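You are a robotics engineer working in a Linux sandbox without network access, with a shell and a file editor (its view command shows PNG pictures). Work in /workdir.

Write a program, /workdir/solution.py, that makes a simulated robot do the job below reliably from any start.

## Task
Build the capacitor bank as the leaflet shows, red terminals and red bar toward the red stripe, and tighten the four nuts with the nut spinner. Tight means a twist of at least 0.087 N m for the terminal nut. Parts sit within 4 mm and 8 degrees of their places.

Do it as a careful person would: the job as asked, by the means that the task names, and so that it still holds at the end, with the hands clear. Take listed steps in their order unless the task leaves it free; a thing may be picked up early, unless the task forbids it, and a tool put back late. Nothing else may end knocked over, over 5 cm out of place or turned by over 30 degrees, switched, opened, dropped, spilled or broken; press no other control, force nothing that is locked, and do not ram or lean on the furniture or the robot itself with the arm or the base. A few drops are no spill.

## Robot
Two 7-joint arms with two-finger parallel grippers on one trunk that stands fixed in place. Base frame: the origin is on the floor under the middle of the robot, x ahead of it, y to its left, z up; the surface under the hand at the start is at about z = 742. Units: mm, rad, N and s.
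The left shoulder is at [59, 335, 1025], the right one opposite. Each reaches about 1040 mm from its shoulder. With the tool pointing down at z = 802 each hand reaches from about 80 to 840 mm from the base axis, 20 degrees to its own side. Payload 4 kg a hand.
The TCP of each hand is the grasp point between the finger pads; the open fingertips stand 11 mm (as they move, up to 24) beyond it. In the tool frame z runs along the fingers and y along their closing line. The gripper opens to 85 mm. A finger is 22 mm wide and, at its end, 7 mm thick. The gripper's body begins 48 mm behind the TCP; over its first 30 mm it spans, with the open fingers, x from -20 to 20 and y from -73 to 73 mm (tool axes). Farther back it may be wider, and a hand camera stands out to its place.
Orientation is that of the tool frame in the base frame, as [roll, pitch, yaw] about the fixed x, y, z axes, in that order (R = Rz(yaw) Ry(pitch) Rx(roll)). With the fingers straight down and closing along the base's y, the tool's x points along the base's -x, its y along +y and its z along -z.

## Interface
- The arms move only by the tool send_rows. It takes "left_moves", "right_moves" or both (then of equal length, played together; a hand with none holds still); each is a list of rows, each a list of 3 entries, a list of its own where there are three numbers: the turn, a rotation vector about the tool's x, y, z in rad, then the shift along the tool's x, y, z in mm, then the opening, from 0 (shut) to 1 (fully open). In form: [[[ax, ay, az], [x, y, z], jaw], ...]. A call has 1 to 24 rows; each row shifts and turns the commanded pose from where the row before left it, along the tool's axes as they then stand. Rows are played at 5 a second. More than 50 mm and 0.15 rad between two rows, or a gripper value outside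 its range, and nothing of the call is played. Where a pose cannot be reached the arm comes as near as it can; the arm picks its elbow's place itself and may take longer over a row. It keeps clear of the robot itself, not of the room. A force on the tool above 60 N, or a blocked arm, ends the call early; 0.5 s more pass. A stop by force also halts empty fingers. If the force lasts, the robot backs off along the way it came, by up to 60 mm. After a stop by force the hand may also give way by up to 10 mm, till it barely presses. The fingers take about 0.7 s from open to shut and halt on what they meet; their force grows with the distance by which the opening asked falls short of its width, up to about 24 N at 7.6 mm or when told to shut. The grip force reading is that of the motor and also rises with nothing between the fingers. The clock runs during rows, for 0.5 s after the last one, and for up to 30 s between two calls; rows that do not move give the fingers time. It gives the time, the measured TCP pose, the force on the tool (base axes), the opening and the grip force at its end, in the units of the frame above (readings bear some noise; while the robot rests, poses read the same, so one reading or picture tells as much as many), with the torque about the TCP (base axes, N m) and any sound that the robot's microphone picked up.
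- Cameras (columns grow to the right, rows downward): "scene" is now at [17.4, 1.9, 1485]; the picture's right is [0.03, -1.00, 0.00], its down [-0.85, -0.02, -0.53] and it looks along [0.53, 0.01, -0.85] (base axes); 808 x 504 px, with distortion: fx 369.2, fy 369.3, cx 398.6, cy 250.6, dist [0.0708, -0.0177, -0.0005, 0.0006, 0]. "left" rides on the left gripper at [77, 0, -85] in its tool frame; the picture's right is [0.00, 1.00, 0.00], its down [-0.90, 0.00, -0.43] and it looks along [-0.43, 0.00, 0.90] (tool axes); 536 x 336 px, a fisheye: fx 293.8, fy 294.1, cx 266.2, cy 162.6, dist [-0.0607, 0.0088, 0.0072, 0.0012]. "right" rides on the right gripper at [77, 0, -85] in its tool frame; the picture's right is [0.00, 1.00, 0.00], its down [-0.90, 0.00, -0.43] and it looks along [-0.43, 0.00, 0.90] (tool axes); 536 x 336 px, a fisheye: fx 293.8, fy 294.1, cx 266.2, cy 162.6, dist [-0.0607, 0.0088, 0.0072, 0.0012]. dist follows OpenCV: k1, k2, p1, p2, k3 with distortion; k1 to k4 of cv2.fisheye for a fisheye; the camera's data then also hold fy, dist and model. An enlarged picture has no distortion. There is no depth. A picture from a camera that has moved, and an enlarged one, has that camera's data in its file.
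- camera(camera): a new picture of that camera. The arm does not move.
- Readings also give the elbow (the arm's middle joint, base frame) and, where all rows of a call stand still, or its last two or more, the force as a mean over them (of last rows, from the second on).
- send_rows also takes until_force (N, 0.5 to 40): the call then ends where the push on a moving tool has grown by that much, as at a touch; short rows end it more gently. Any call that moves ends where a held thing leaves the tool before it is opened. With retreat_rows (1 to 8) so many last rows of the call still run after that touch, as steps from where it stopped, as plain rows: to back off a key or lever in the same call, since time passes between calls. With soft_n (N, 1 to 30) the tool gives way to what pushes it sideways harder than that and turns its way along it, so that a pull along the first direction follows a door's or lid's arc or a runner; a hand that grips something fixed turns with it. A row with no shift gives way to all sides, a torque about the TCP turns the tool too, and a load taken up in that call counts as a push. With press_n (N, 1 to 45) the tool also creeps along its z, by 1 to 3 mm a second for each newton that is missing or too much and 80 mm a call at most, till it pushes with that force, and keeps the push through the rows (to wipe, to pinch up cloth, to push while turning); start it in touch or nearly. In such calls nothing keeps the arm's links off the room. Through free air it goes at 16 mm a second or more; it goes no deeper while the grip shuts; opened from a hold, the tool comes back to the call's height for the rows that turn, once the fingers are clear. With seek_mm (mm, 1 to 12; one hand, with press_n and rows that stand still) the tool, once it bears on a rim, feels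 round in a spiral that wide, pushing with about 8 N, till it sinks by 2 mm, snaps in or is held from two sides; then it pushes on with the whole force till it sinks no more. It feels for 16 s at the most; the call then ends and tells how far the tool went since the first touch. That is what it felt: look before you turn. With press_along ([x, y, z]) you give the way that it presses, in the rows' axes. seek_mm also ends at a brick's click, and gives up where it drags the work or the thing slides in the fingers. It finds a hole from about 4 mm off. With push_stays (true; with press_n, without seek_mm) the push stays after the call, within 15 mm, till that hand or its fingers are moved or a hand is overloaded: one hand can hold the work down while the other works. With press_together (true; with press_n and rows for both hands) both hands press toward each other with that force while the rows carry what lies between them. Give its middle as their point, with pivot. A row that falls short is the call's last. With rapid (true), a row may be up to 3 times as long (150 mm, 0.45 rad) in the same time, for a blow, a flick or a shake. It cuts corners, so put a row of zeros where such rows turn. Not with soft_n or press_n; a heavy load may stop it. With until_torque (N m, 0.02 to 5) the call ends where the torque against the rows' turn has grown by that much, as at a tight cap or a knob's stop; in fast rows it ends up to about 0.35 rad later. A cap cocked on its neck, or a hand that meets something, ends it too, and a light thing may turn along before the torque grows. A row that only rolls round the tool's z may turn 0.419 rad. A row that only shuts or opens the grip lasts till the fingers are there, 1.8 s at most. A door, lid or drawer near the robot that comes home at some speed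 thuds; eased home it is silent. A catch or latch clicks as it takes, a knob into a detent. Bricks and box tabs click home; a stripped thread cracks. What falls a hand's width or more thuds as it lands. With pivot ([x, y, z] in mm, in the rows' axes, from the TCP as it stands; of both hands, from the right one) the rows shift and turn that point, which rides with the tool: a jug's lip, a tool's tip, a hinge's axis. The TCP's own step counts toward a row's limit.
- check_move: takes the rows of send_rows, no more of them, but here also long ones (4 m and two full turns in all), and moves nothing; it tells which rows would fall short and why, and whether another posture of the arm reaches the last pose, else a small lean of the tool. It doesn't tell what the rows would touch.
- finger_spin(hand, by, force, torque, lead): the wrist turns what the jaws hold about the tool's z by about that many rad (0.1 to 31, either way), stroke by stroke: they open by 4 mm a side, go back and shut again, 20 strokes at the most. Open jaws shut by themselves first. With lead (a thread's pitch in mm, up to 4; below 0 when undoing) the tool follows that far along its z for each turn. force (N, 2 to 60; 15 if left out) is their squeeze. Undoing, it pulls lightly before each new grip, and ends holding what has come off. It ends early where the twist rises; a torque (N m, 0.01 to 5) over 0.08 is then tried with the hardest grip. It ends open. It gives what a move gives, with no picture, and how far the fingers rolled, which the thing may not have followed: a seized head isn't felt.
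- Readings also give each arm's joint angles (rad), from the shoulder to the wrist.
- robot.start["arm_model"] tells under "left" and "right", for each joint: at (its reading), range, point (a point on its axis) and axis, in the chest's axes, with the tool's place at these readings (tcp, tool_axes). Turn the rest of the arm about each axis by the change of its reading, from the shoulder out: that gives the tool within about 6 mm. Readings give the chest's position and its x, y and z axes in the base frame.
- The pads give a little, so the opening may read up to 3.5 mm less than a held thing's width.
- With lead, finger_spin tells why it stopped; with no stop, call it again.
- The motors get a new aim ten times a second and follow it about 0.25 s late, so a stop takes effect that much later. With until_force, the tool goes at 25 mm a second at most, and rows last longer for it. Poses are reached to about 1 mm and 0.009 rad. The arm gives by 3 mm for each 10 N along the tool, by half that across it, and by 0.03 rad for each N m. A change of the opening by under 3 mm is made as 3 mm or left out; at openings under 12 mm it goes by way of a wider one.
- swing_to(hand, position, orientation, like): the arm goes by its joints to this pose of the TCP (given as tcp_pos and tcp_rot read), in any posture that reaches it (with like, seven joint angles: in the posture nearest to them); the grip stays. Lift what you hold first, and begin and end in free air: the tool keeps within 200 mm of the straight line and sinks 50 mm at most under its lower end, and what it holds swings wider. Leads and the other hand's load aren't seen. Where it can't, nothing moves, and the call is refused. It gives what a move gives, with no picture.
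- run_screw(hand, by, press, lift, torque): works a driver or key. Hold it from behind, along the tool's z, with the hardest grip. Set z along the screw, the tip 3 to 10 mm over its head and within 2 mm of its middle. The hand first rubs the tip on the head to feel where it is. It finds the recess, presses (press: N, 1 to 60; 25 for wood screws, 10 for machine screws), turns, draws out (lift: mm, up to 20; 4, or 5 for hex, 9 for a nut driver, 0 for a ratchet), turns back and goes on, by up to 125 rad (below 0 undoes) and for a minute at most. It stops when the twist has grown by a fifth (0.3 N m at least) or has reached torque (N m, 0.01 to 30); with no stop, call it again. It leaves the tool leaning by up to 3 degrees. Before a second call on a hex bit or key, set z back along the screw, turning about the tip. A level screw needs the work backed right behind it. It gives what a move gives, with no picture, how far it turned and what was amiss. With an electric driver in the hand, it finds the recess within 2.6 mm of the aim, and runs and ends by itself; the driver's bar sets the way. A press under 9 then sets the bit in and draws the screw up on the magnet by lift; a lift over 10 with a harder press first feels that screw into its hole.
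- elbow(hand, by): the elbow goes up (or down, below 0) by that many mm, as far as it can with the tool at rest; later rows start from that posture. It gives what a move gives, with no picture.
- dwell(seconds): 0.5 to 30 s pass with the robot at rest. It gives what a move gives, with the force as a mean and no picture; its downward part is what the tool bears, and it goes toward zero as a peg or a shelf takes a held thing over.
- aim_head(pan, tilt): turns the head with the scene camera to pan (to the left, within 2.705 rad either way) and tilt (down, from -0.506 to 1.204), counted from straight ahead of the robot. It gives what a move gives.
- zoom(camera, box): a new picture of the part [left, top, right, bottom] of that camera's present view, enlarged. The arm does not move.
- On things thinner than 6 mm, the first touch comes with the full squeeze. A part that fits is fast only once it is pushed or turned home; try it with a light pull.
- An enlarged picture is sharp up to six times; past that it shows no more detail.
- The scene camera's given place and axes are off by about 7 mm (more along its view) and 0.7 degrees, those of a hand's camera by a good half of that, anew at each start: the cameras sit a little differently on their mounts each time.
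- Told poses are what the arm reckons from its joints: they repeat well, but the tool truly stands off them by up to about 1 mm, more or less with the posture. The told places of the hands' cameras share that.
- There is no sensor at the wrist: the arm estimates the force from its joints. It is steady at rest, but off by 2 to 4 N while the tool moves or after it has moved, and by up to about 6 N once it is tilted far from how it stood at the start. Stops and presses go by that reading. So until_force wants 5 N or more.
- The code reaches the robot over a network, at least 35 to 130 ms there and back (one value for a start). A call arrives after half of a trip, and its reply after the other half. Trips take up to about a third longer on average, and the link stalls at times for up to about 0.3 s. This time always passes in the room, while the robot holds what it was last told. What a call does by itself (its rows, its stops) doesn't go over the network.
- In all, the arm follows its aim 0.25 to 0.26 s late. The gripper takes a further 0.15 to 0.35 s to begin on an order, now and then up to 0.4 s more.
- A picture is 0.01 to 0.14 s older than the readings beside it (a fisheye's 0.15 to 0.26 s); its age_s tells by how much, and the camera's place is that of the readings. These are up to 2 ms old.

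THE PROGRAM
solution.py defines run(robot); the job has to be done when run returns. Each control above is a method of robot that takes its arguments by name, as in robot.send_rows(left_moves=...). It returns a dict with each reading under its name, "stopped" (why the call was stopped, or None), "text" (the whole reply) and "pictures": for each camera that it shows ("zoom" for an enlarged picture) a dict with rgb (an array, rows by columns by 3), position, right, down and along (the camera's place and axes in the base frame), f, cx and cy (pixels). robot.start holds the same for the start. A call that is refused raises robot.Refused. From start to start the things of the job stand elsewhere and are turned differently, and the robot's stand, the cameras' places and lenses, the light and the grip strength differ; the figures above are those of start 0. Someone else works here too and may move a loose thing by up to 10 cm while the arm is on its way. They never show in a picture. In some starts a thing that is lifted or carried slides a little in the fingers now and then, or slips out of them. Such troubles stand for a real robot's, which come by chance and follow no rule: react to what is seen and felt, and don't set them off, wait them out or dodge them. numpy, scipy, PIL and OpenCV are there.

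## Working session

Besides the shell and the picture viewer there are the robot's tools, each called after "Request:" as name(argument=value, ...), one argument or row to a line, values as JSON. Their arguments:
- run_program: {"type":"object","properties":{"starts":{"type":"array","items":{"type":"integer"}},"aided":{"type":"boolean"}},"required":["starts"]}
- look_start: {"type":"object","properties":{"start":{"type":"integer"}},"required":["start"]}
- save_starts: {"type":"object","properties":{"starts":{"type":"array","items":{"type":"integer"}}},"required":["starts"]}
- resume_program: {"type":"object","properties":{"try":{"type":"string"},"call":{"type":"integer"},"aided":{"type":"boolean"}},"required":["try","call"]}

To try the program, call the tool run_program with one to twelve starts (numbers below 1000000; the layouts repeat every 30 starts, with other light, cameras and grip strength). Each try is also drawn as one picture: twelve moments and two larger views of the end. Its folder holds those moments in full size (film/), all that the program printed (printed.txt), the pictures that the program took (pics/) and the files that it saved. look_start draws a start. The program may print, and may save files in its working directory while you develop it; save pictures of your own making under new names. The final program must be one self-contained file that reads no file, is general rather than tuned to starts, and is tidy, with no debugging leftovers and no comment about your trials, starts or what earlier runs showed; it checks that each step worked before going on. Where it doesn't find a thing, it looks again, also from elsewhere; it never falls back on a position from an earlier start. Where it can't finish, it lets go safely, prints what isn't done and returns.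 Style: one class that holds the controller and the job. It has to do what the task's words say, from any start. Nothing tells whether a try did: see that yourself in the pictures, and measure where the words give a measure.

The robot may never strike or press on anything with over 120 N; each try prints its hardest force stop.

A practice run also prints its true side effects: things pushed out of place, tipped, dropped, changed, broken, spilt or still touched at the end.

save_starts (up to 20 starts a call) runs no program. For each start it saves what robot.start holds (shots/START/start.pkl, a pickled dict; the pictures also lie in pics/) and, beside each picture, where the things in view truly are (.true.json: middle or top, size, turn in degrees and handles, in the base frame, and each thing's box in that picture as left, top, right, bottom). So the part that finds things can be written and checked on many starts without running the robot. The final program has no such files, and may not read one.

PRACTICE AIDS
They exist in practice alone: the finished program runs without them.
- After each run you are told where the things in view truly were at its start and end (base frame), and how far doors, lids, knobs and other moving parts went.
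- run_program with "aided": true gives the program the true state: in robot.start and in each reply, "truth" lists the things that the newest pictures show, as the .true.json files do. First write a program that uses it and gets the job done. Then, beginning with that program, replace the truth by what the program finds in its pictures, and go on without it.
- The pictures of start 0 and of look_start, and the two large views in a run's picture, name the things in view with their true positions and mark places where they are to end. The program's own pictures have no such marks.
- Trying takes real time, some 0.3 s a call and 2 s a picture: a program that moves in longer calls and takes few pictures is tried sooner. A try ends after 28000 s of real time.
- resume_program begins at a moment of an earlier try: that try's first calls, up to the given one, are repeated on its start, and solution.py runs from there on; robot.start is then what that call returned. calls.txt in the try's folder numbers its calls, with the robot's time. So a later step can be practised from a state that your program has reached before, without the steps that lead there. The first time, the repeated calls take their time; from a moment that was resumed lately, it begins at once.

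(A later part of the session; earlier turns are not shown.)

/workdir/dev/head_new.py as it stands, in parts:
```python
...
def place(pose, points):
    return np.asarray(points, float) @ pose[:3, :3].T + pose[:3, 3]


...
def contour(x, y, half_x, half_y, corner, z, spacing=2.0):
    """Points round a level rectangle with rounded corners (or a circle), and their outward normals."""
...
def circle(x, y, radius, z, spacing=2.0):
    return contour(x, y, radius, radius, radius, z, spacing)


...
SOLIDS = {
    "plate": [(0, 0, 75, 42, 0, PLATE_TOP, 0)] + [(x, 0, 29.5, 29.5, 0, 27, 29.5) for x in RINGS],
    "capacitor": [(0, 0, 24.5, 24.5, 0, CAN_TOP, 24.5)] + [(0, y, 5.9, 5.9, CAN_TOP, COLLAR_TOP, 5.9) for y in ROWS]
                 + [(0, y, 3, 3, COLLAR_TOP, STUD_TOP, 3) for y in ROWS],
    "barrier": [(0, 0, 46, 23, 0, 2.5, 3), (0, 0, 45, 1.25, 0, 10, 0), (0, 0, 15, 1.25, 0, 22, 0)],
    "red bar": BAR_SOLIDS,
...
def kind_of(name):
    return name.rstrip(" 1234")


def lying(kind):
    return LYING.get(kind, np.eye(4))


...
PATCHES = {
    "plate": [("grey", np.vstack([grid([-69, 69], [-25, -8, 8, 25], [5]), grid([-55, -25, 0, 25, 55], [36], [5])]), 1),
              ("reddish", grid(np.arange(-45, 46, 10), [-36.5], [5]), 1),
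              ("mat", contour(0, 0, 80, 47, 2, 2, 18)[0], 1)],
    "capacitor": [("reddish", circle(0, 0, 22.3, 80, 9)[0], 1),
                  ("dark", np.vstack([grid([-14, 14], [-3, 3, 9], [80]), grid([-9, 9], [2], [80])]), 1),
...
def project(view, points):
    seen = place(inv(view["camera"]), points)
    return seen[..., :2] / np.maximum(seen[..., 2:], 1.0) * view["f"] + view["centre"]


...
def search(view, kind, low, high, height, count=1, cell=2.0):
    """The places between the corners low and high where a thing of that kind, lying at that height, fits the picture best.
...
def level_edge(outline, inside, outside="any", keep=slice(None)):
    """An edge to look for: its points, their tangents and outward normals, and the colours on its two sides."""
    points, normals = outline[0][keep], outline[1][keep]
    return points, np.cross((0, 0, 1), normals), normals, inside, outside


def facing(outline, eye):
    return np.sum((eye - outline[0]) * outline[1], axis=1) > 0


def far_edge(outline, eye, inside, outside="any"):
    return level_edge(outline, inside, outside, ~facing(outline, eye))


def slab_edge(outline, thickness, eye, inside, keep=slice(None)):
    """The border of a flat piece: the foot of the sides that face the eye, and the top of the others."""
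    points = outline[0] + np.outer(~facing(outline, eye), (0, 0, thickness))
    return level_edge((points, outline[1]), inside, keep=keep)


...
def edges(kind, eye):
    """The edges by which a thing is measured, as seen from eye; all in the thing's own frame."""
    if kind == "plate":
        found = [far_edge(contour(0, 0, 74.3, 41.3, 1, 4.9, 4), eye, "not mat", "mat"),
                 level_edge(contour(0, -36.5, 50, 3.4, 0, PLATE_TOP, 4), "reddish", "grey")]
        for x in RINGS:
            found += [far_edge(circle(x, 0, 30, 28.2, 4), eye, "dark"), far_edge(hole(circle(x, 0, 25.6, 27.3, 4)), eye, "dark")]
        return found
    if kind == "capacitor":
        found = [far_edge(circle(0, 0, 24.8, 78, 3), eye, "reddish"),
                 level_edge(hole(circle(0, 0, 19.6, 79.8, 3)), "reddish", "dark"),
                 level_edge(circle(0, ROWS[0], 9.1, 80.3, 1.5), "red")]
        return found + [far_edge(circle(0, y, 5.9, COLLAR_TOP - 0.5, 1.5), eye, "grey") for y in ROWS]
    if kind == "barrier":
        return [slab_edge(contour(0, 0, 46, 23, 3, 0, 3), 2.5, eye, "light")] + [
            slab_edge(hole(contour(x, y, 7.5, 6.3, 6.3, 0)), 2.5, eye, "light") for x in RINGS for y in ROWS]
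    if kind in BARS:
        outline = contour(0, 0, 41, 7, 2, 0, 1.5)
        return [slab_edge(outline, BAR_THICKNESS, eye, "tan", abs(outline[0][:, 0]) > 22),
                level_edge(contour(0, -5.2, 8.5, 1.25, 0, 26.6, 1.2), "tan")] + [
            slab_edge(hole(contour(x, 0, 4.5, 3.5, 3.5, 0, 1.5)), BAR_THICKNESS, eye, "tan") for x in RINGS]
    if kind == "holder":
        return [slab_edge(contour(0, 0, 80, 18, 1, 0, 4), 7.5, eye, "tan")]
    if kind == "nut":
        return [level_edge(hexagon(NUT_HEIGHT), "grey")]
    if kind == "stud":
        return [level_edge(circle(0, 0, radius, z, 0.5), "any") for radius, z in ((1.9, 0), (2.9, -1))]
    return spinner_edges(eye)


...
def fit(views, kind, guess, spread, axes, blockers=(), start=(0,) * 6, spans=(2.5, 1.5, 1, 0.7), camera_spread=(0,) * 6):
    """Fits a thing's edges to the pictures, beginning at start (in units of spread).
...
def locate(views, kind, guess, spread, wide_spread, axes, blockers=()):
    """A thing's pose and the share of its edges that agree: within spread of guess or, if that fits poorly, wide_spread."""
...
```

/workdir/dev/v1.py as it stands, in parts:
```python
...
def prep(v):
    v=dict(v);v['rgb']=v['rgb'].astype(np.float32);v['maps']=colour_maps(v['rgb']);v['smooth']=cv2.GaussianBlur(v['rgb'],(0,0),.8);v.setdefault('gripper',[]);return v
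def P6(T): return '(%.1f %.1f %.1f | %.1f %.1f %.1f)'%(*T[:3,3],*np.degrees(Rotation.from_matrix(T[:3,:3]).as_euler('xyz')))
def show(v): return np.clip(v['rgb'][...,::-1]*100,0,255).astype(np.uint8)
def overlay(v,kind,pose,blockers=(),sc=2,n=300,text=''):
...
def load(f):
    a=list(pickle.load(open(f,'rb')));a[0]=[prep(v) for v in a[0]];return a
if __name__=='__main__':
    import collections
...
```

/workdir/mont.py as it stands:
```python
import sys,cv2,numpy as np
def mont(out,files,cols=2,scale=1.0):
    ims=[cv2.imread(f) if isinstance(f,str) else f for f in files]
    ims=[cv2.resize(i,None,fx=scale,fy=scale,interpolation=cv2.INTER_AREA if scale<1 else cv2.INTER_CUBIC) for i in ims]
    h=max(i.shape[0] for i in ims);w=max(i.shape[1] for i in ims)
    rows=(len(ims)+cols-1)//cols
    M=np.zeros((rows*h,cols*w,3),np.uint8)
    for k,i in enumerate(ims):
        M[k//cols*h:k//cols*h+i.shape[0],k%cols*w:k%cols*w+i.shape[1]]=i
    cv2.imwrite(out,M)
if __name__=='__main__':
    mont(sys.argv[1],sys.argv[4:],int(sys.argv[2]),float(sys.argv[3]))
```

View /workdir/pics/v4.png

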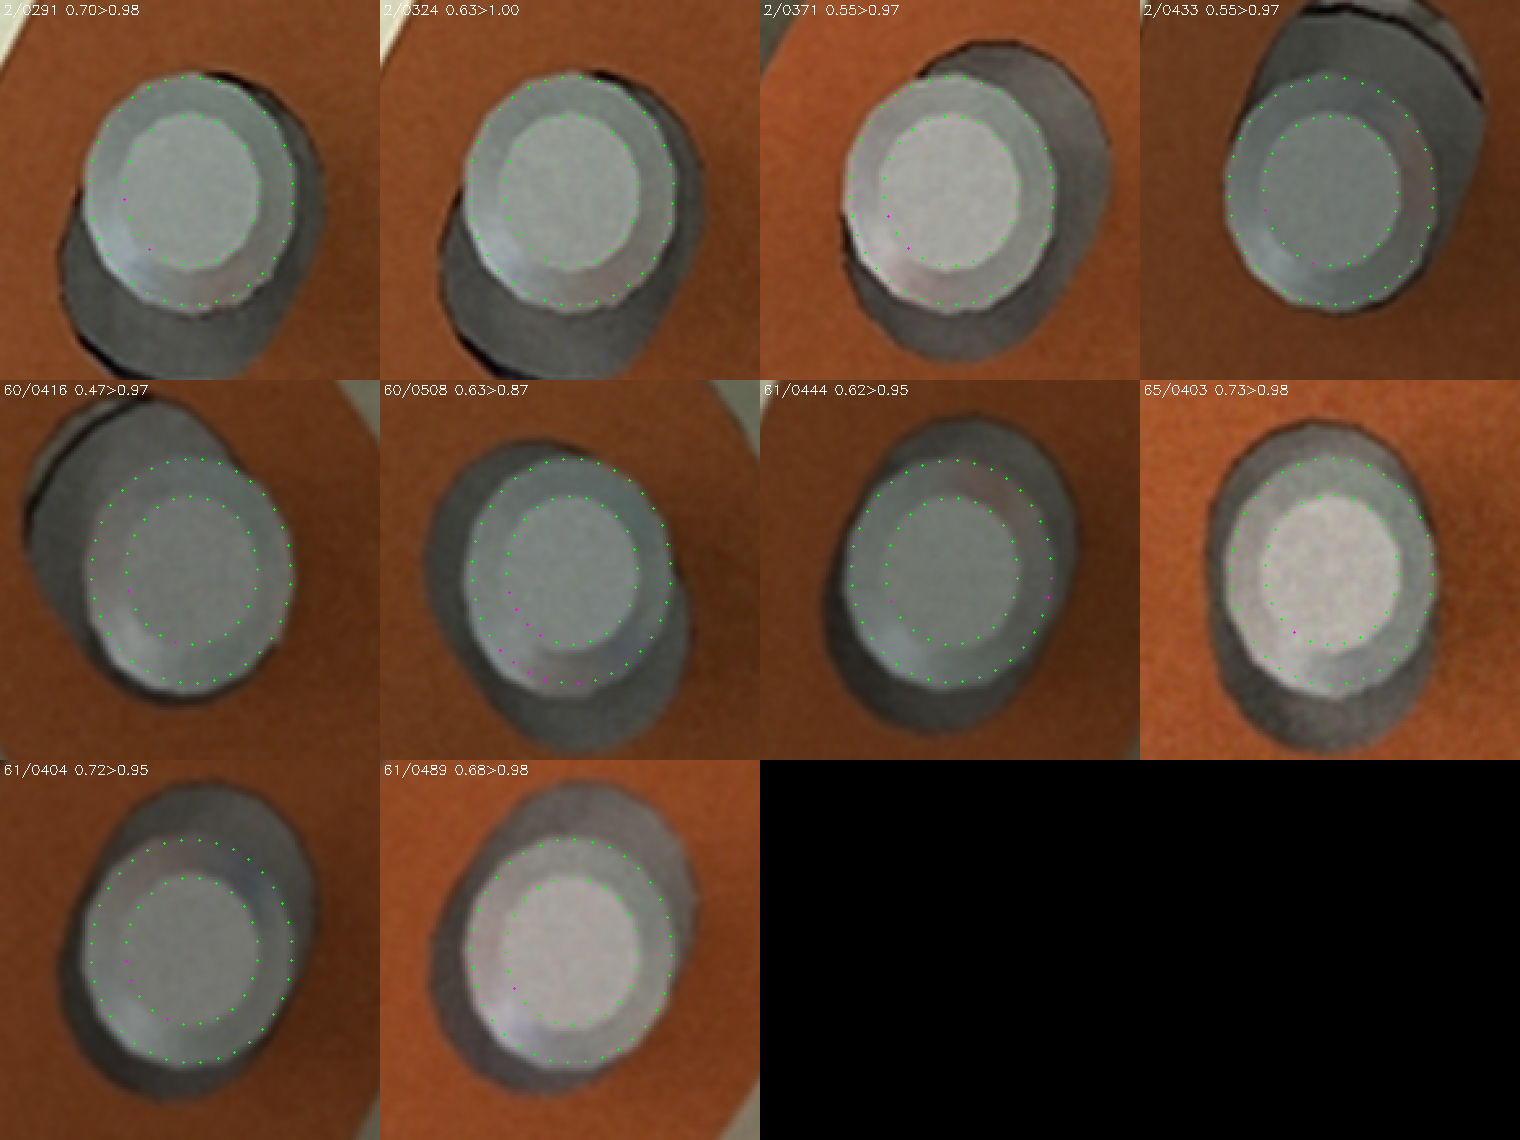

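```bash
cd /workdir/dev; sed -i 's/((1.9, 0), (2.9, -1))/((2, 0), (3, -1))/' head_new.py; cat > v7.py <<'EOF'
from v1 import *
ims=[]
for kind,cs_ in [('plate','60/0691 60/0847 61/0888 61/1063 71/0208 71/0228 71/0285 72/0288 72/0304 61/0152 61/0160 61/0168 65/0441'),('capacitor','60/0075 60/0172 60/0174 60/0198'),('redbar','63/0235 63/0283 71/0232 71/0289 72/0397'),('bluebar','61/0306 65/0220')]:
  for c in cs_.split():
    s,n=c.split('/');f=glob.glob(f'/workdir/runs/018_start{s}*/f{n}_{kind}.pkl')[0]
    views,k,guess,spread,spans,blockers,cs,res,axes=load(f)
    pose,q=locate(views,k,guess,spread,np.array(spread)*1.5,axes,blockers)
    ims.append(overlay(views[0],k,pose,blockers,n=250,text='%s %.2f>%.2f'%(c,res[1],q)))
mont('/workdir/pics/v4.png',ims,6)
EOF
python3 v7.py
```

```text
(no output)
```

View /workdir/pics/v4.png

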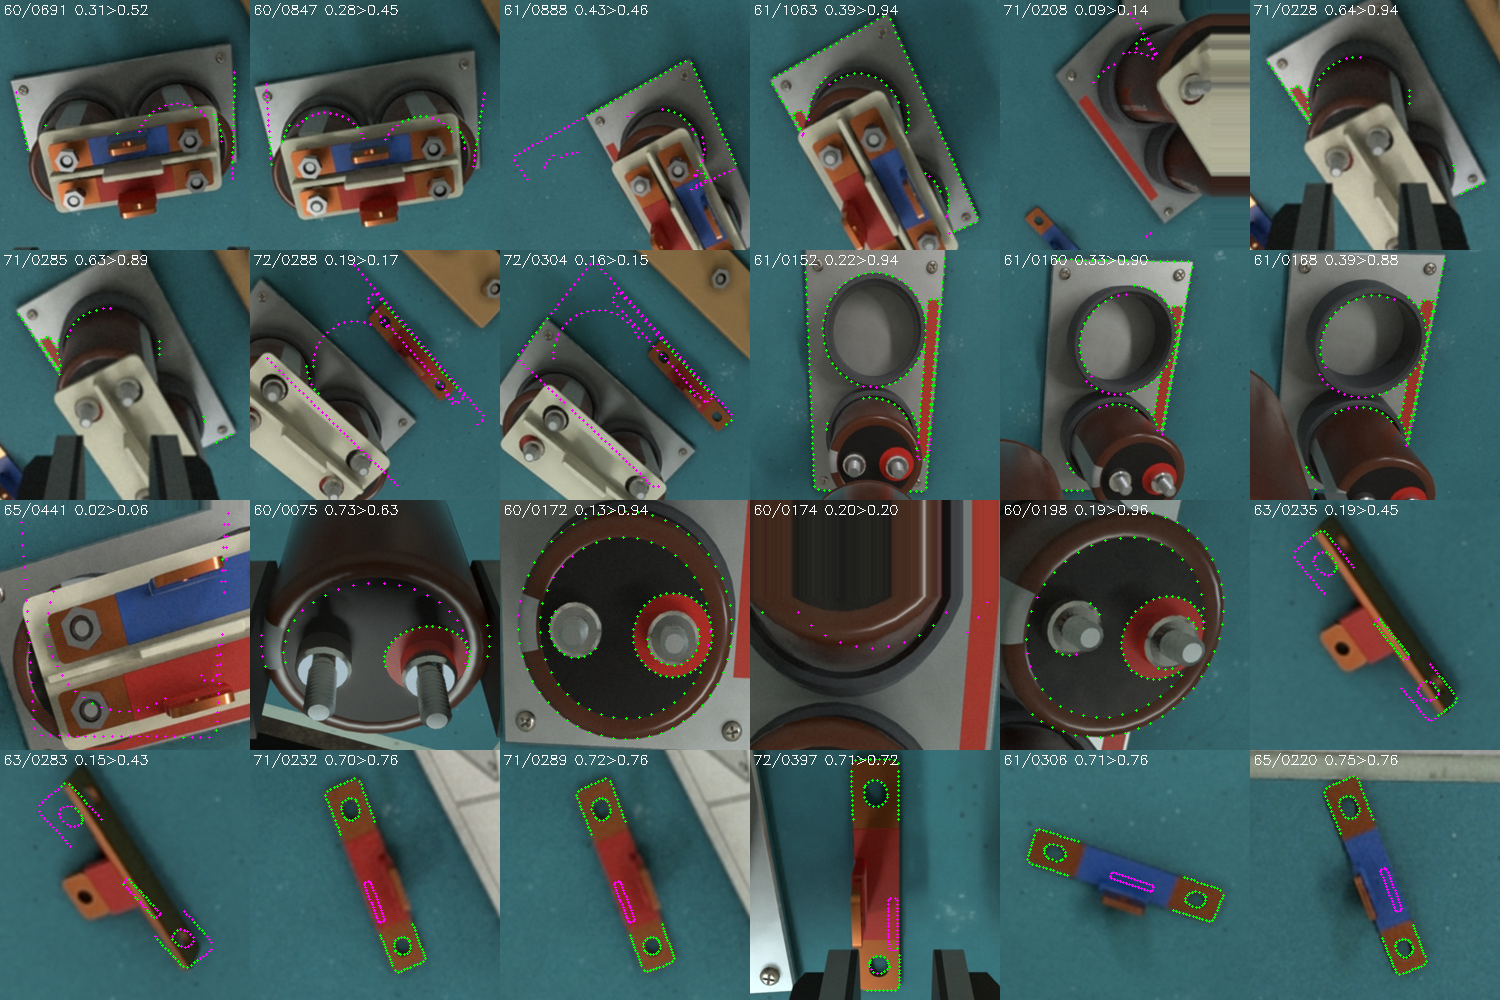

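```bash
cd /workdir/dev; cat > v8.py <<'EOF'
from v1 import *
import head_new as H
old=H.edges
def new(kind,eye):
    f=old(kind,eye)
    if kind=='plate':
        o=contour(0,0,float(sys.argv[1]),float(sys.argv[1])-33,1,float(sys.argv[2]),4);f.append(level_edge(o,'not mat','mat',facing(o,eye)))
    return f
ims=[]
for c in '60/0691 60/0847 61/0888 61/1063 71/0228 71/0285 61/0152 61/0168'.split():
    s,n=c.split('/');f=glob.glob(f'/workdir/runs/018_start{s}*/f{n}_plate.pkl')[0]
    views,k,guess,spread,spans,blockers,cs,res,axes=load(f)
    H.edges=old;p0,q0=locate(views,k,guess,spread,np.array(spread)*2,axes,blockers)
    H.edges=new;pose,q=locate(views,k,guess,spread,np.array(spread)*2,axes,blockers)
    print(c,round(q0,2),round(q,2),P6(p0),P6(pose))
    ims.append(overlay(views[0],k,pose,blockers,n=380,text='%s %.2f>%.2f'%(c,q0,q)))
mont('/workdir/pics/v4.png',ims,4)
for f in sorted(glob.glob('/workdir/runs/018*/f00[35][148]_plate.pkl'))[:8]:
    views,k,guess,spread,spans,blockers,cs,res,axes=load(f);o=[]
    for e in (old,new):
        H.edges=e;r=fit(views,k,guess,spread,axes if axes is not None else guess,spans=spans,camera_spread=cs);o+=['%.2f'%r[1],P6(r[0]),P6(r[2])]
    print('was %.2f'%res[1],P6(res[0]),P6(res[2]));print('   ',*o[:3]);print('   ',*o[3:])
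EOF
python3 v8.py 74.6 0.5
```

```text
60/0691 0.81 0.88 (457.9 43.7 741.4 | 0.0 0.0 -27.2) (457.9 43.7 741.4 | 0.0 0.0 -27.0)
60/0847 0.73 0.9 (450.4 29.0 741.4 | 0.0 0.0 -27.2) (457.9 43.6 741.4 | 0.0 0.0 -27.2)
61/0888 0.46 0.46 (379.6 114.1 741.2 | 0.0 0.0 -10.5) (379.6 114.1 741.2 | 0.0 0.0 -10.5)
61/1063 0.93 0.93 (405.6 75.8 741.2 | 0.0 0.0 -100.6) (405.6 75.8 741.2 | 0.0 0.0 -100.6)
71/0228 0.94 0.94 (476.1 -17.0 741.3 | 0.0 0.0 -93.9) (476.0 -17.9 741.3 | 0.0 0.0 -94.0)
71/0285 0.89 0.93 (476.0 -17.0 741.3 | 0.0 0.0 -93.9) (475.8 -17.6 741.3 | 0.0 0.0 -94.0)
61/0152 0.94 0.94 (404.4 76.1 742.0 | 0.0 0.0 -100.4) (404.4 76.1 742.0 | 0.0 0.0 -100.4)
61/0168 0.87 0.81 (405.1 76.1 742.0 | 0.0 0.0 -100.3) (405.0 76.2 742.0 | 0.0 0.0 -100.3)
was 0.95 (399.0 155.7 740.8 | 0.0 0.0 94.0) (0.9 -5.3 0.5 | -0.6 -0.2 -0.3)
    0.97 (399.0 155.7 740.8 | 0.0 0.0 94.0) (0.9 -5.4 0.5 | -0.6 -0.2 -0.3)
    0.96 (399.0 155.7 740.8 | 0.0 0.0 93.9) (0.9 -5.4 0.6 | -0.6 -0.2 -0.3)
was 0.94 (399.5 155.5 740.5 | 0.0 0.0 94.0) (1.7 -2.3 6.3 | 0.3 0.3 -0.1)
    0.97 (399.5 155.5 740.6 | 0.0 0.0 94.0) (1.7 -2.3 6.3 | 0.3 0.3 -0.1)
    0.96 (399.5 155.5 740.6 | 0.0 0.0 94.0) (1.7 -2.2 6.3 | 0.3 0.3 -0.1)
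was 0.86 (446.4 251.6 741.6 | 0.0 0.0 -110.8) (-1.6 -2.6 -4.6 | 0.1 0.2 0.1)
    0.88 (446.4 251.6 741.6 | 0.0 0.0 -110.9) (-1.6 -2.6 -4.6 | 0.1 0.2 0.1)
    0.87 (446.4 251.6 741.6 | 0.0 0.0 -110.8) (-1.5 -2.5 -4.6 | 0.1 0.2 0.1)
was 0.91 (457.8 43.9 741.3 | 0.0 0.0 -27.1) (-2.5 -1.7 -5.5 | -0.1 -0.3 -0.0)
    0.91 (457.8 43.9 741.3 | 0.0 0.0 -27.1) (-2.5 -1.7 -5.5 | -0.1 -0.3 -0.0)
    0.91 (457.8 43.9 741.3 | 0.0 0.0 -27.1) (-2.5 -1.7 -5.5 | -0.1 -0.3 -0.0)
was 0.95 (458.1 43.8 741.4 | 0.0 0.0 -27.0) (-2.7 4.4 -3.3 | -0.2 0.5 0.1)
    0.96 (458.1 43.8 741.4 | 0.0 0.0 -27.0) (-2.7 4.4 -3.3 | -0.2 0.5 0.1)
    0.94 (458.1 43.8 741.4 | 0.0 0.0 -27.0) (-2.7 4.3 -3.3 | -0.3 0.5 0.1)
was 0.96 (404.5 75.7 741.6 | 0.0 0.0 -100.3) (-0.9 -0.5 1.6 | 0.5 -0.1 -0.3)
    0.97 (404.5 75.7 741.6 | 0.0 0.0 -100.3) (-0.9 -0.6 1.6 | 0.5 -0.1 -0.3)
    0.95 (404.5 75.7 741.6 | 0.0 0.0 -100.3) (-0.9 -0.6 1.7 | 0.5 -0.1 -0.3)
was 0.89 (404.7 76.0 741.2 | 0.0 0.0 -100.4) (-1.4 0.7 -2.5 | 0.4 0.3 0.0)
    0.94 (404.7 76.1 741.2 | 0.0 0.0 -100.4) (-1.4 0.7 -2.5 | 0.4 0.3 0.0)
    0.93 (404.7 76.1 741.2 | 0.0 0.0 -100.5) (-1.3 0.7 -2.5 | 0.4 0.3 0.0)
was 0.93 (542.9 169.5 741.3 | 0.0 0.0 158.6) (-0.4 2.7 -0.1 | -0.1 -0.2 0.1)
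    0.95 (542.9 169.6 741.3 | 0.0 0.0 158.7) (-0.4 2.7 -0.1 | -0.1 -0.2 0.1)
    0.96 (542.9 169.6 741.3 | 0.0 0.0 158.7) (-0.3 2.7 -0.1 | -0.1 -0.2 0.1)
```

View /workdir/pics/v4.png

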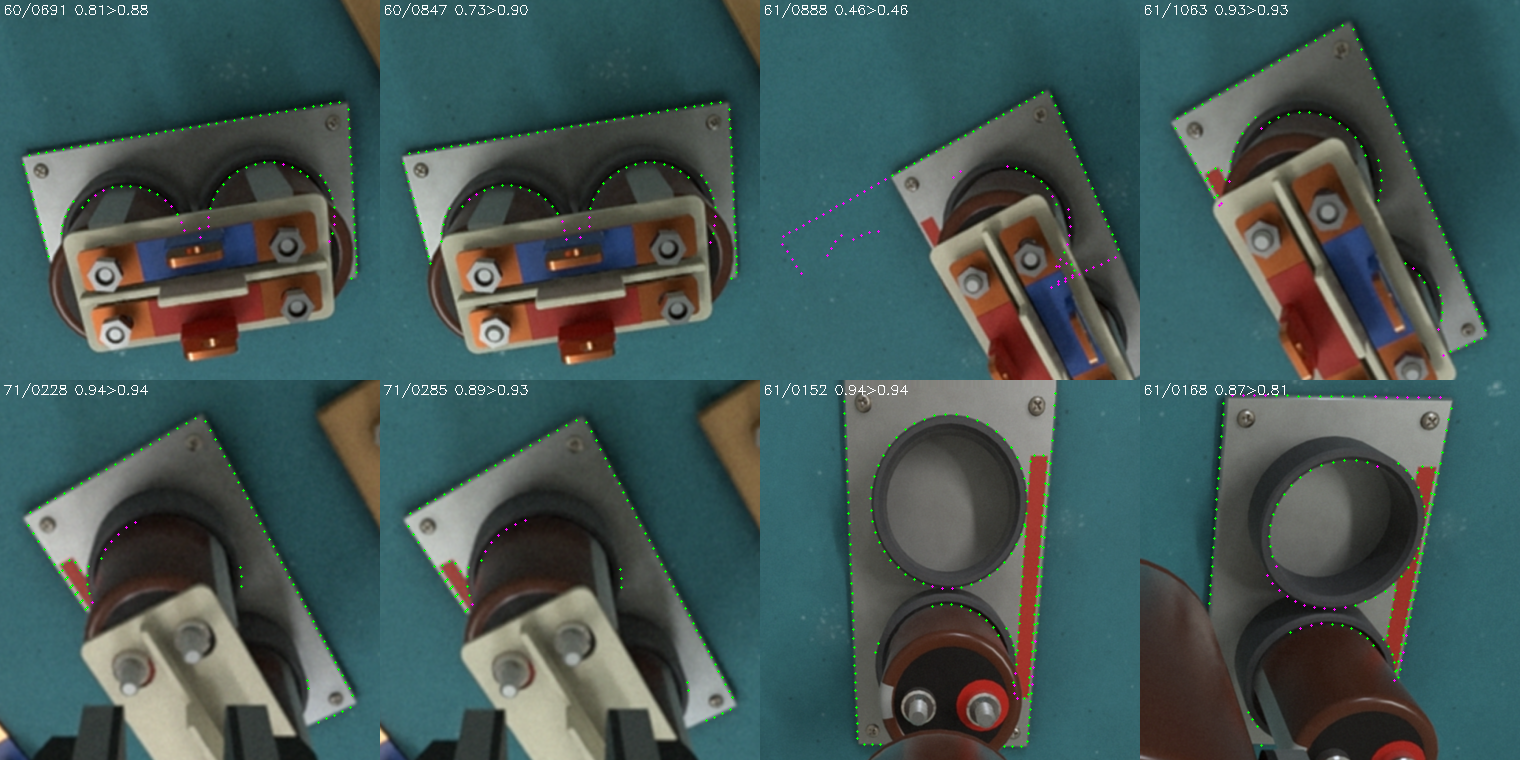

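```bash
cd /workdir/dev; python3 - <<'EOF'
s=open('head_new.py').read()
s=s.replace('''found = [far_edge(contour(0, 0, 74.3, 41.3, 1, 4.9, 4), eye, "not mat", "mat"),''','''found = [slab_edge(contour(0, 0, 74.3, 41.3, 1, 0.3, 4), 4.6, eye, "not mat", "mat"),''')
s=s.replace('''def slab_edge(outline, thickness, eye, inside, keep=slice(None)):''','''def slab_edge(outline, thickness, eye, inside, outside="any", keep=slice(None)):''')
s=s.replace('''return level_edge((points, outline[1]), inside, keep=keep)''','''return level_edge((points, outline[1]), inside, outside, keep)''')
s=s.replace('''eye, "tan", abs(outline[0][:, 0]) > 22)''','''eye, "tan", keep=abs(outline[0][:, 0]) > 22)''')
open('head_new.py','w').write(s)
EOF
cat x8.py; ls ../runs/019*/d*.pkl | sed 's/.*019_start//' | tr '\n' ' '
```

```text
def run(robot):
    b=begin(robot);rng=np.random.default_rng(int(abs(robot.start['left_tcp_pos'][0])*10))
    def truthlist():
        t=b.robot.last.get('truth') or [];return t.get('things',t) if isinstance(t,dict) else t
    def record(h,name,P,tag):
        out=[]
        for k,(shift,z,roll,rad) in enumerate((((0,0,0),CRUISE,rng.uniform(-2,2),200),((rng.uniform(-30,30),rng.uniform(-30,30),0),880,rng.uniform(-2.5,2.5),130))):
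            b.opening[h]=85;b.travel(h,b.above(h,P+shift,z,roll));b.move(h,b.above(h,P+shift,z,roll));v=b.look(h,np.r_[P[:2],TABLE],rad);T=truthlist();out.append((slim(v),T))
            cv2.imwrite(f'd{b.robot.n:04d}_{tag}.jpg',np.clip(v['rgb'][...,::-1]*100,0,255).astype(np.uint8))
        word={'barrier':'barrier','red bar':'red bus','blue bar':'blue bus','nut':'terminal nut','spinner':'spinner'}.get(name,'stud capacitor')
        c=[t for t in T if word in t['name']]
        if c:
            t=min(c,key=lambda t:norm(np.array(t['centre'][:2])-P[:2])+(1000 if name=='nut' and t['centre'][2]>757 else 0));print('LANDED',tag,name,P[:2].round(),{k:x for k,x in t.items() if k in('centre','yaw','foot_top_z','size')})
        else: t=None;print('LANDED',tag,name,'not in view')
        pickle.dump((name,P,out,b.level[h],dict(b.things)),open(f'd{b.robot.n:04d}_{tag}.pkl','wb'))
        return t
    try:
        b.survey();b.find('plate','left')
        for name in('nut','nut','nut','barrier','red bar','blue bar','capacitor 1','capacitor 2'):
            for mode in('natural','tilted'):
                if name=='nut' and mode=='tilted': break
                try:
                    h=b.find(name);ease,h2,grasp,_=b.plan(name,[b.things[name]],['left'])
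                    if ease<=0: print('skip',name);break
                    if h!='left': b.find(name,'left')
                    h='left'
                    if not b.pick(h,name,grasp): break
                    T=b.tool(h);P=T[:3,3].copy()
                    if mode=='natural':
                        z=rng.uniform(870,950);b.move(h,b.above(h,P,z,b.roll(h,T)))
                    else:
                        P=b.free_places(name)[rng.integers(4)][:3,3];b.travel(h,b.above(h,P,900,rng.uniform(-1.5,1.5)));s=rng.choice([-1,1])
                        b.move(h,b.above(h,P,880,b.roll(h,b.tool(h)))@frame(turn=(s*1.25,0,0) if 'cap' not in name else (0,1.0,0)))
                    n,hold=b.held.pop(h);P=(b.tool(h)@hold)[:3,3];b.grip(h,min(85,GRIPS[kind_of(name)][1]+(4 if mode=='natural' else 40)));b.call('dwell',seconds=1.5);b.things.pop(name,None)
                    b.move(h,b.above(h,b.tool(h)[:3,3],CRUISE,b.roll(h,downward(*b.tool(h)[:3,3],np.arctan2(b.tool(h)[1,1],b.tool(h)[0,1])+np.pi/2))))
                    t=record(h,name,P,mode+'_'+name.replace(' ',''))
                    if name!='nut':
                        if t is None or abs(t['foot_top_z'][1]-t['foot_top_z'][0]-top_of(kind_of(name)))>3: break
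                        b.things[name]=flat(*t['centre'][:2],TABLE)
                except (RuntimeError,robot.Refused) as e:
                    print('Trouble',e);b.held.clear();b.things.pop(name,None);b.grip('left',85);break
            if name!='nut': b.things.pop(name,None)
        b.survey();pickle.dump((slim(b.overview),truthlist()),open('overview.pkl','wb'))
    except Exception: traceback.print_exc(file=sys.stdout)
30/d0064_natural_nut.pkl 30/d0098_natural_nut.pkl 30/d0136_natural_nut.pkl 30/d0182_natural_bluebar.pkl 30/d0216_tilted_bluebar.pkl 30/d0248_natural_capacitor1.pkl 30/d0280_tilted_capacitor1.pkl 30/d0311_natural_capacitor2.pkl 30/d0346_tilted_capacitor2.pkl 31/d0065_natural_nut.pkl 31/d0099_natural_nut.pkl 31/d0138_natural_nut.pkl 31/d0169_natural_barrier.pkl 31/d0202_tilted_barrier.pkl 31/d0254_natural_bluebar.pkl 31/d0288_tilted_bluebar.pkl 31/d0318_natural_capacitor1.pkl 31/d0351_natural_capacitor2.pkl 33/d0063_natural_nut.pkl 33/d0096_natural_nut.pkl 33/d0130_natural_nut.pkl 33/d0164_natural_redbar.pkl 33/d0199_tilted_redbar.pkl 33/d0231_natural_bluebar.pkl 33/d0263_tilted_bluebar.pkl 33/d0293_natural_capacitor1.pkl 33/d0329_tilted_capacitor1.pkl 33/d0359_natural_capacitor2.pkl 33/d0391_tilted_capacitor2.pkl 37/d0066_natural_nut.pkl 37/d0102_natural_nut.pkl 37/d0141_natural_nut.pkl 37/d0171_natural_barrier.pkl 37/d0201_natural_redbar.pkl 37/d0232_natural_bluebar.pkl 37/d0262_natural_capacitor1.pkl 37/d0298_tilted_capacitor1.pkl 37/d0329_natural_capacitor2.pkl 37/d0361_tilted_capacitor2.pkl 38/d0063_natural_nut.pkl 38/d0097_natural_nut.pkl 38/d0133_natural_nut.pkl 38/d0166_natural_barrier.pkl 38/d0212_natural_redbar.pkl 38/d0245_tilted_redbar.pkl 38/d0278_natural_bluebar.pkl 38/d0310_tilted_bluebar.pkl 38/d0356_natural_capacitor2.pkl 38/d0388_tilted_capacitor2.pkl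 39/d0063_natural_nut.pkl 39/d0101_natural_nut.pkl 39/d0138_natural_nut.pkl 39/d0172_natural_redbar.pkl 39/d0233_tilted_redbar.pkl 39/d0263_natural_bluebar.pkl 39/d0313_natural_capacitor1.pkl 39/d0348_tilted_capacitor1.pkl 39/d0380_natural_capacitor2.pkl 39/d0412_tilted_capacitor2.pkl 40/d0064_natural_nut.pkl 40/d0098_natural_nut.pkl 40/d0134_natural_nut.pkl 40/d0169_natural_redbar.pkl 40/d0223_natural_bluebar.pkl 40/d0257_tilted_bluebar.pkl 40/d0303_natural_capacitor2.pkl 40/d0338_tilted_capacitor2.pkl 43/d0065_natural_nut.pkl 43/d0099_natural_nut.pkl 43/d0138_natural_nut.pkl 43/d0169_natural_barrier.pkl 43/d0208_natural_redbar.pkl 43/d0265_natural_capacitor1.pkl 43/d0297_tilted_capacitor1.pkl 43/d0328_natural_capacitor2.pkl 43/d0362_tilted_capacitor2.pkl 
```

```bash
cd /workdir/dev; cat > w1.py <<'EOF'
from v1 import *
WORD={'barrier':'barrier','red bar':'red bus','blue bar':'blue bus','nut':'terminal nut'}
def crop(v,c,r,n,pts=None,text=''):
    u=project(v,np.array(c,float));h=int(r*v['f']/norm(v['camera'][:3,3]-c))
    im=cv2.resize(cv2.getRectSubPix(show(v),(2*h,2*h),tuple(map(float,u))),(n,n),interpolation=cv2.INTER_CUBIC)
    for col,p in pts or []:
        for a in project(v,p): cv2.circle(im,tuple(int(x) for x in (a-u)*n/2/h+n/2),2,(255,255,0) if col=='mat' else (255,0,255) if col.startswith('not') else (0,255,0),-1)
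    cv2.putText(im,text,(3,14),0,.45,(255,255,255),1);return im
def patch(kind,pose): return [(c,place(pose@inv(lying(kind)),p)) for c,p,w in PATCHES[kind]]
if __name__=='__main__':
  ims=[];up=[]
  for f in sorted(glob.glob('/workdir/runs/019*/d*.pkl')):
    if 'nut' in f: continue
    name,P,vs,level,things=pickle.load(open(f,'rb'));kind=kind_of(name)
    for k,(v,T) in enumerate(vs):
        c=[t for t in T if WORD.get(name,'stud capacitor') in t['name']]
        if not c: continue
        t=min(c,key=lambda t:norm(np.array(t['centre'][:2])-P[:2]));hgt=t['foot_top_z'][1]-t['foot_top_z'][0]
        standing=abs(hgt-max(s[5] for s in SOLIDS[kind]))<2.5
        if standing and k: continue
        v=prep(v);C=np.array(t['centre'][:2],float)
        s0,p0=search(v,kind,C-40,C+40,level)[0];s1,p1=search(v,'fallen '+kind,C-40,C+40,level)[0]
        tag=f[23:25]+f[26:31]
        if standing: up.append('%s %s %.2f/%.2f'%(tag,kind[:3],s0,s1))
        else:
            print(tag,k,kind,'h %.0f'%hgt,'stand %.2f fallen %.2f'%(s0,s1),P6(p1),t['centre'],t.get('yaw'))
            ims.append(crop(v,p1[:3,3]+(0,0,10),70,300,patch('fallen '+kind,p1),'%s %.2f'%(tag,s1)))
  print(' | '.join(up))
  mont('/workdir/pics/v4.png',ims,5)
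EOF
time python3 w1.py
```

```text
30d0280 0 capacitor h 57 stand 0.36 fallen 0.82 (303.0 -174.0 741.0 | 0.0 0.0 -180.0) [293.0, -174.0, 766.0] -90.0
30d0280 1 capacitor h 57 stand 0.34 fallen 0.68 (313.0 -174.0 741.0 | 0.0 0.0 -180.0) [293.0, -174.0, 766.0] -90.0
30d0346 0 capacitor h 71 stand 0.33 fallen 0.74 (280.0 -135.0 741.0 | 0.0 0.0 -180.0) [272.0, -135.0, 766.0] -88.0
30d0346 1 capacitor h 71 stand 0.33 fallen 0.67 (288.0 -135.0 741.0 | 0.0 0.0 -180.0) [272.0, -135.0, 766.0] -88.0
31d0288 0 blue bar h 14 stand 0.56 fallen 0.95 (391.0 -127.0 741.6 | 0.0 0.0 -4.0) [403.0, -127.0, 749.0] 85.0
31d0288 1 blue bar h 14 stand 0.57 fallen 0.99 (391.0 -127.0 741.6 | 0.0 0.0 -4.0) [403.0, -127.0, 749.0] 85.0
31d0318 0 capacitor h 71 stand 0.33 fallen 0.80 (360.0 261.0 741.6 | 0.0 0.0 12.0) [368.0, 263.0, 766.0] 102.0
31d0318 1 capacitor h 71 stand 0.38 fallen 0.83 (360.0 259.0 741.6 | 0.0 0.0 8.0) [368.0, 263.0, 766.0] 102.0
31d0351 0 capacitor h 57 stand 0.52 fallen 0.94 (347.0 187.0 741.6 | 0.0 0.0 -124.0) [341.0, 179.0, 766.0] 147.0
31d0351 1 capacitor h 57 stand 0.46 fallen 0.81 (349.0 191.0 741.6 | 0.0 0.0 -116.0) [341.0, 179.0, 766.0] 147.0
33d0263 0 blue bar h 14 stand 0.22 fallen 0.22 (-52.0 -256.0 741.3 | 0.0 0.0 -180.0) [-12.0, -216.0, 53.0] -148.0
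33d0263 1 blue bar h 14 stand 0.22 fallen 0.22 (-52.0 -256.0 741.3 | 0.0 0.0 -180.0) [-12.0, -216.0, 53.0] -148.0
33d0329 0 capacitor h 57 stand 0.35 fallen 0.79 (286.0 -180.0 741.3 | 0.0 0.0 172.0) [278.0, -178.0, 766.0] -100.0
33d0329 1 capacitor h 57 stand 0.45 fallen 0.67 (284.0 -180.0 741.3 | 0.0 0.0 168.0) [278.0, -178.0, 766.0] -100.0
33d0391 0 capacitor h 67 stand 0.42 fallen 0.61 (283.0 -223.0 741.3 | 0.0 0.0 -160.0) [257.0, -225.0, 766.0] -112.0
33d0391 1 capacitor h 67 stand 0.41 fallen 0.60 (283.0 -221.0 741.3 | 0.0 0.0 -84.0) [257.0, -225.0, 766.0] -112.0
37d0171 0 barrier h 47 stand 0.96 fallen 1.02 (552.0 -143.0 740.5 | 0.0 0.0 -48.0) [558.0, -139.0, 751.0] -47.0
37d0171 1 barrier h 47 stand 0.75 fallen 1.01 (552.0 -143.0 740.5 | 0.0 0.0 -48.0) [558.0, -139.0, 751.0] -47.0
37d0201 0 red bar h 14 stand 0.58 fallen 1.00 (411.0 -168.0 740.5 | 0.0 0.0 -160.0) [399.0, -172.0, 749.0] -70.0
37d0201 1 red bar h 14 stand 0.56 fallen 0.98 (411.0 -168.0 740.5 | 0.0 0.0 -160.0) [399.0, -172.0, 749.0] -70.0
37d0232 0 blue bar h 14 stand 0.22 fallen 0.22 (532.0 -232.0 740.5 | 0.0 0.0 -180.0) [572.0, -192.0, 749.0] 105.0
37d0232 1 blue bar h 14 stand 0.22 fallen 0.22 (532.0 -232.0 740.5 | 0.0 0.0 -180.0) [572.0, -192.0, 749.0] 105.0
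37d0298 0 capacitor h 57 stand 0.37 fallen 0.81 (286.0 -198.0 740.5 | 0.0 0.0 156.0) [282.0, -194.0, 766.0] -116.0
37d0298 1 capacitor h 57 stand 0.34 fallen 0.78 (298.0 -204.0 740.5 | 0.0 0.0 152.0) [282.0, -194.0, 766.0] -116.0
37d0361 0 capacitor h 57 stand 0.35 fallen 0.82 (287.0 -197.0 740.5 | 0.0 0.0 160.0) [281.0, -193.0, 766.0] -115.0
37d0361 1 capacitor h 57 stand 0.45 fallen 0.79 (289.0 -195.0 740.5 | 0.0 0.0 152.0) [281.0, -193.0, 766.0] -115.0
38d0310 0 blue bar h 23 stand 0.54 fallen 0.98 (504.0 -94.0 742.0 | 0.0 0.0 -108.0) [500.0, -106.0, 744.0] 162.0
38d0310 1 blue bar h 23 stand 0.56 fallen 0.99 (504.0 -96.0 742.0 | 0.0 0.0 -108.0) [500.0, -106.0, 744.0] 162.0
39d0233 0 red bar h 23 stand 0.60 fallen 0.97 (300.0 43.0 740.6 | 0.0 0.0 84.0) [300.0, 55.0, 744.0] -2.0
39d0233 1 red bar h 23 stand 0.58 fallen 0.95 (300.0 45.0 740.6 | 0.0 0.0 88.0) [300.0, 55.0, 744.0] -2.0
39d0348 0 capacitor h 57 stand 0.36 fallen 0.80 (293.0 -141.0 740.6 | 0.0 0.0 112.0) [291.0, -133.0, 766.0] -161.0
39d0348 1 capacitor h 57 stand 0.33 fallen 0.80 (299.0 -157.0 740.6 | 0.0 0.0 104.0) [291.0, -133.0, 766.0] -161.0
39d0412 0 capacitor h 57 stand 0.47 fallen 0.77 (365.0 -89.0 740.6 | 0.0 0.0 -8.0) [361.0, -85.0, 766.0] 81.0
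39d0412 1 capacitor h 57 stand 0.53 fallen 0.81 (363.0 -87.0 740.6 | 0.0 0.0 -4.0) [361.0, -85.0, 766.0] 81.0
40d0257 0 blue bar h 23 stand 0.60 fallen 0.86 (309.0 68.0 740.9 | 0.0 0.0 68.0) [311.0, 78.0, 744.0] -20.0
40d0257 1 blue bar h 23 stand 0.60 fallen 1.02 (307.0 68.0 740.9 | 0.0 0.0 72.0) [311.0, 78.0, 744.0] -20.0
40d0338 0 capacitor h 57 stand 0.34 fallen 0.84 (302.0 -188.0 740.9 | 0.0 0.0 84.0) [302.0, -178.0, 766.0] 177.0
40d0338 1 capacitor h 57 stand 0.36 fallen 0.76 (304.0 -190.0 740.9 | 0.0 0.0 84.0) [302.0, -178.0, 766.0] 177.0
43d0297 0 capacitor h 59 stand 0.45 fallen 0.75 (352.0 -218.0 741.9 | 0.0 0.0 56.0) [372.0, -192.0, 766.0] -39.0
43d0297 1 capacitor h 59 stand 0.44 fallen 0.54 (334.0 -192.0 741.9 | 0.0 0.0 -44.0) [372.0, -192.0, 766.0] -39.0
30d0182 blu 0.91/0.62 | 30d0216 blu 0.99/0.67 | 30d0248 cap 0.87/0.64 | 30d0311 cap 0.84/0.65 | 31d0169 bar 1.02/0.88 | 31d0202 bar 1.02/0.92 | 31d0254 blu 1.00/0.69 | 33d0164 red 0.85/0.58 | 33d0199 red 0.95/0.63 | 33d0231 blu 0.99/0.66 | 33d0293 cap 0.73/0.58 | 33d0359 cap 0.79/0.63 | 37d0262 cap 0.88/0.68 | 37d0329 cap 0.88/0.61 | 38d0166 bar 1.02/0.91 | 38d0212 red 1.00/0.75 | 38d0245 red 0.87/0.70 | 38d0278 blu 1.00/0.73 | 38d0356 cap 0.86/0.63 | 38d0388 cap 0.79/0.60 | 39d0172 red 1.00/0.81 | 39d0263 blu 0.92/0.64 | 39d0313 cap 0.85/0.67 | 39d0380 cap 0.85/0.58 | 40d0169 red 1.02/0.66 | 40d0223 blu 0.96/0.65 | 40d0303 cap 0.90/0.65 | 43d0169 bar 1.01/0.89 | 43d0208 red 0.92/0.61 | 43d0265 cap 0.88/0.66 | 43d0328 cap 0.87/0.67 | 43d0362 cap 0.83/0.69
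real	0m7.216s
user	0m6.610s
sys	0m0.656s
```

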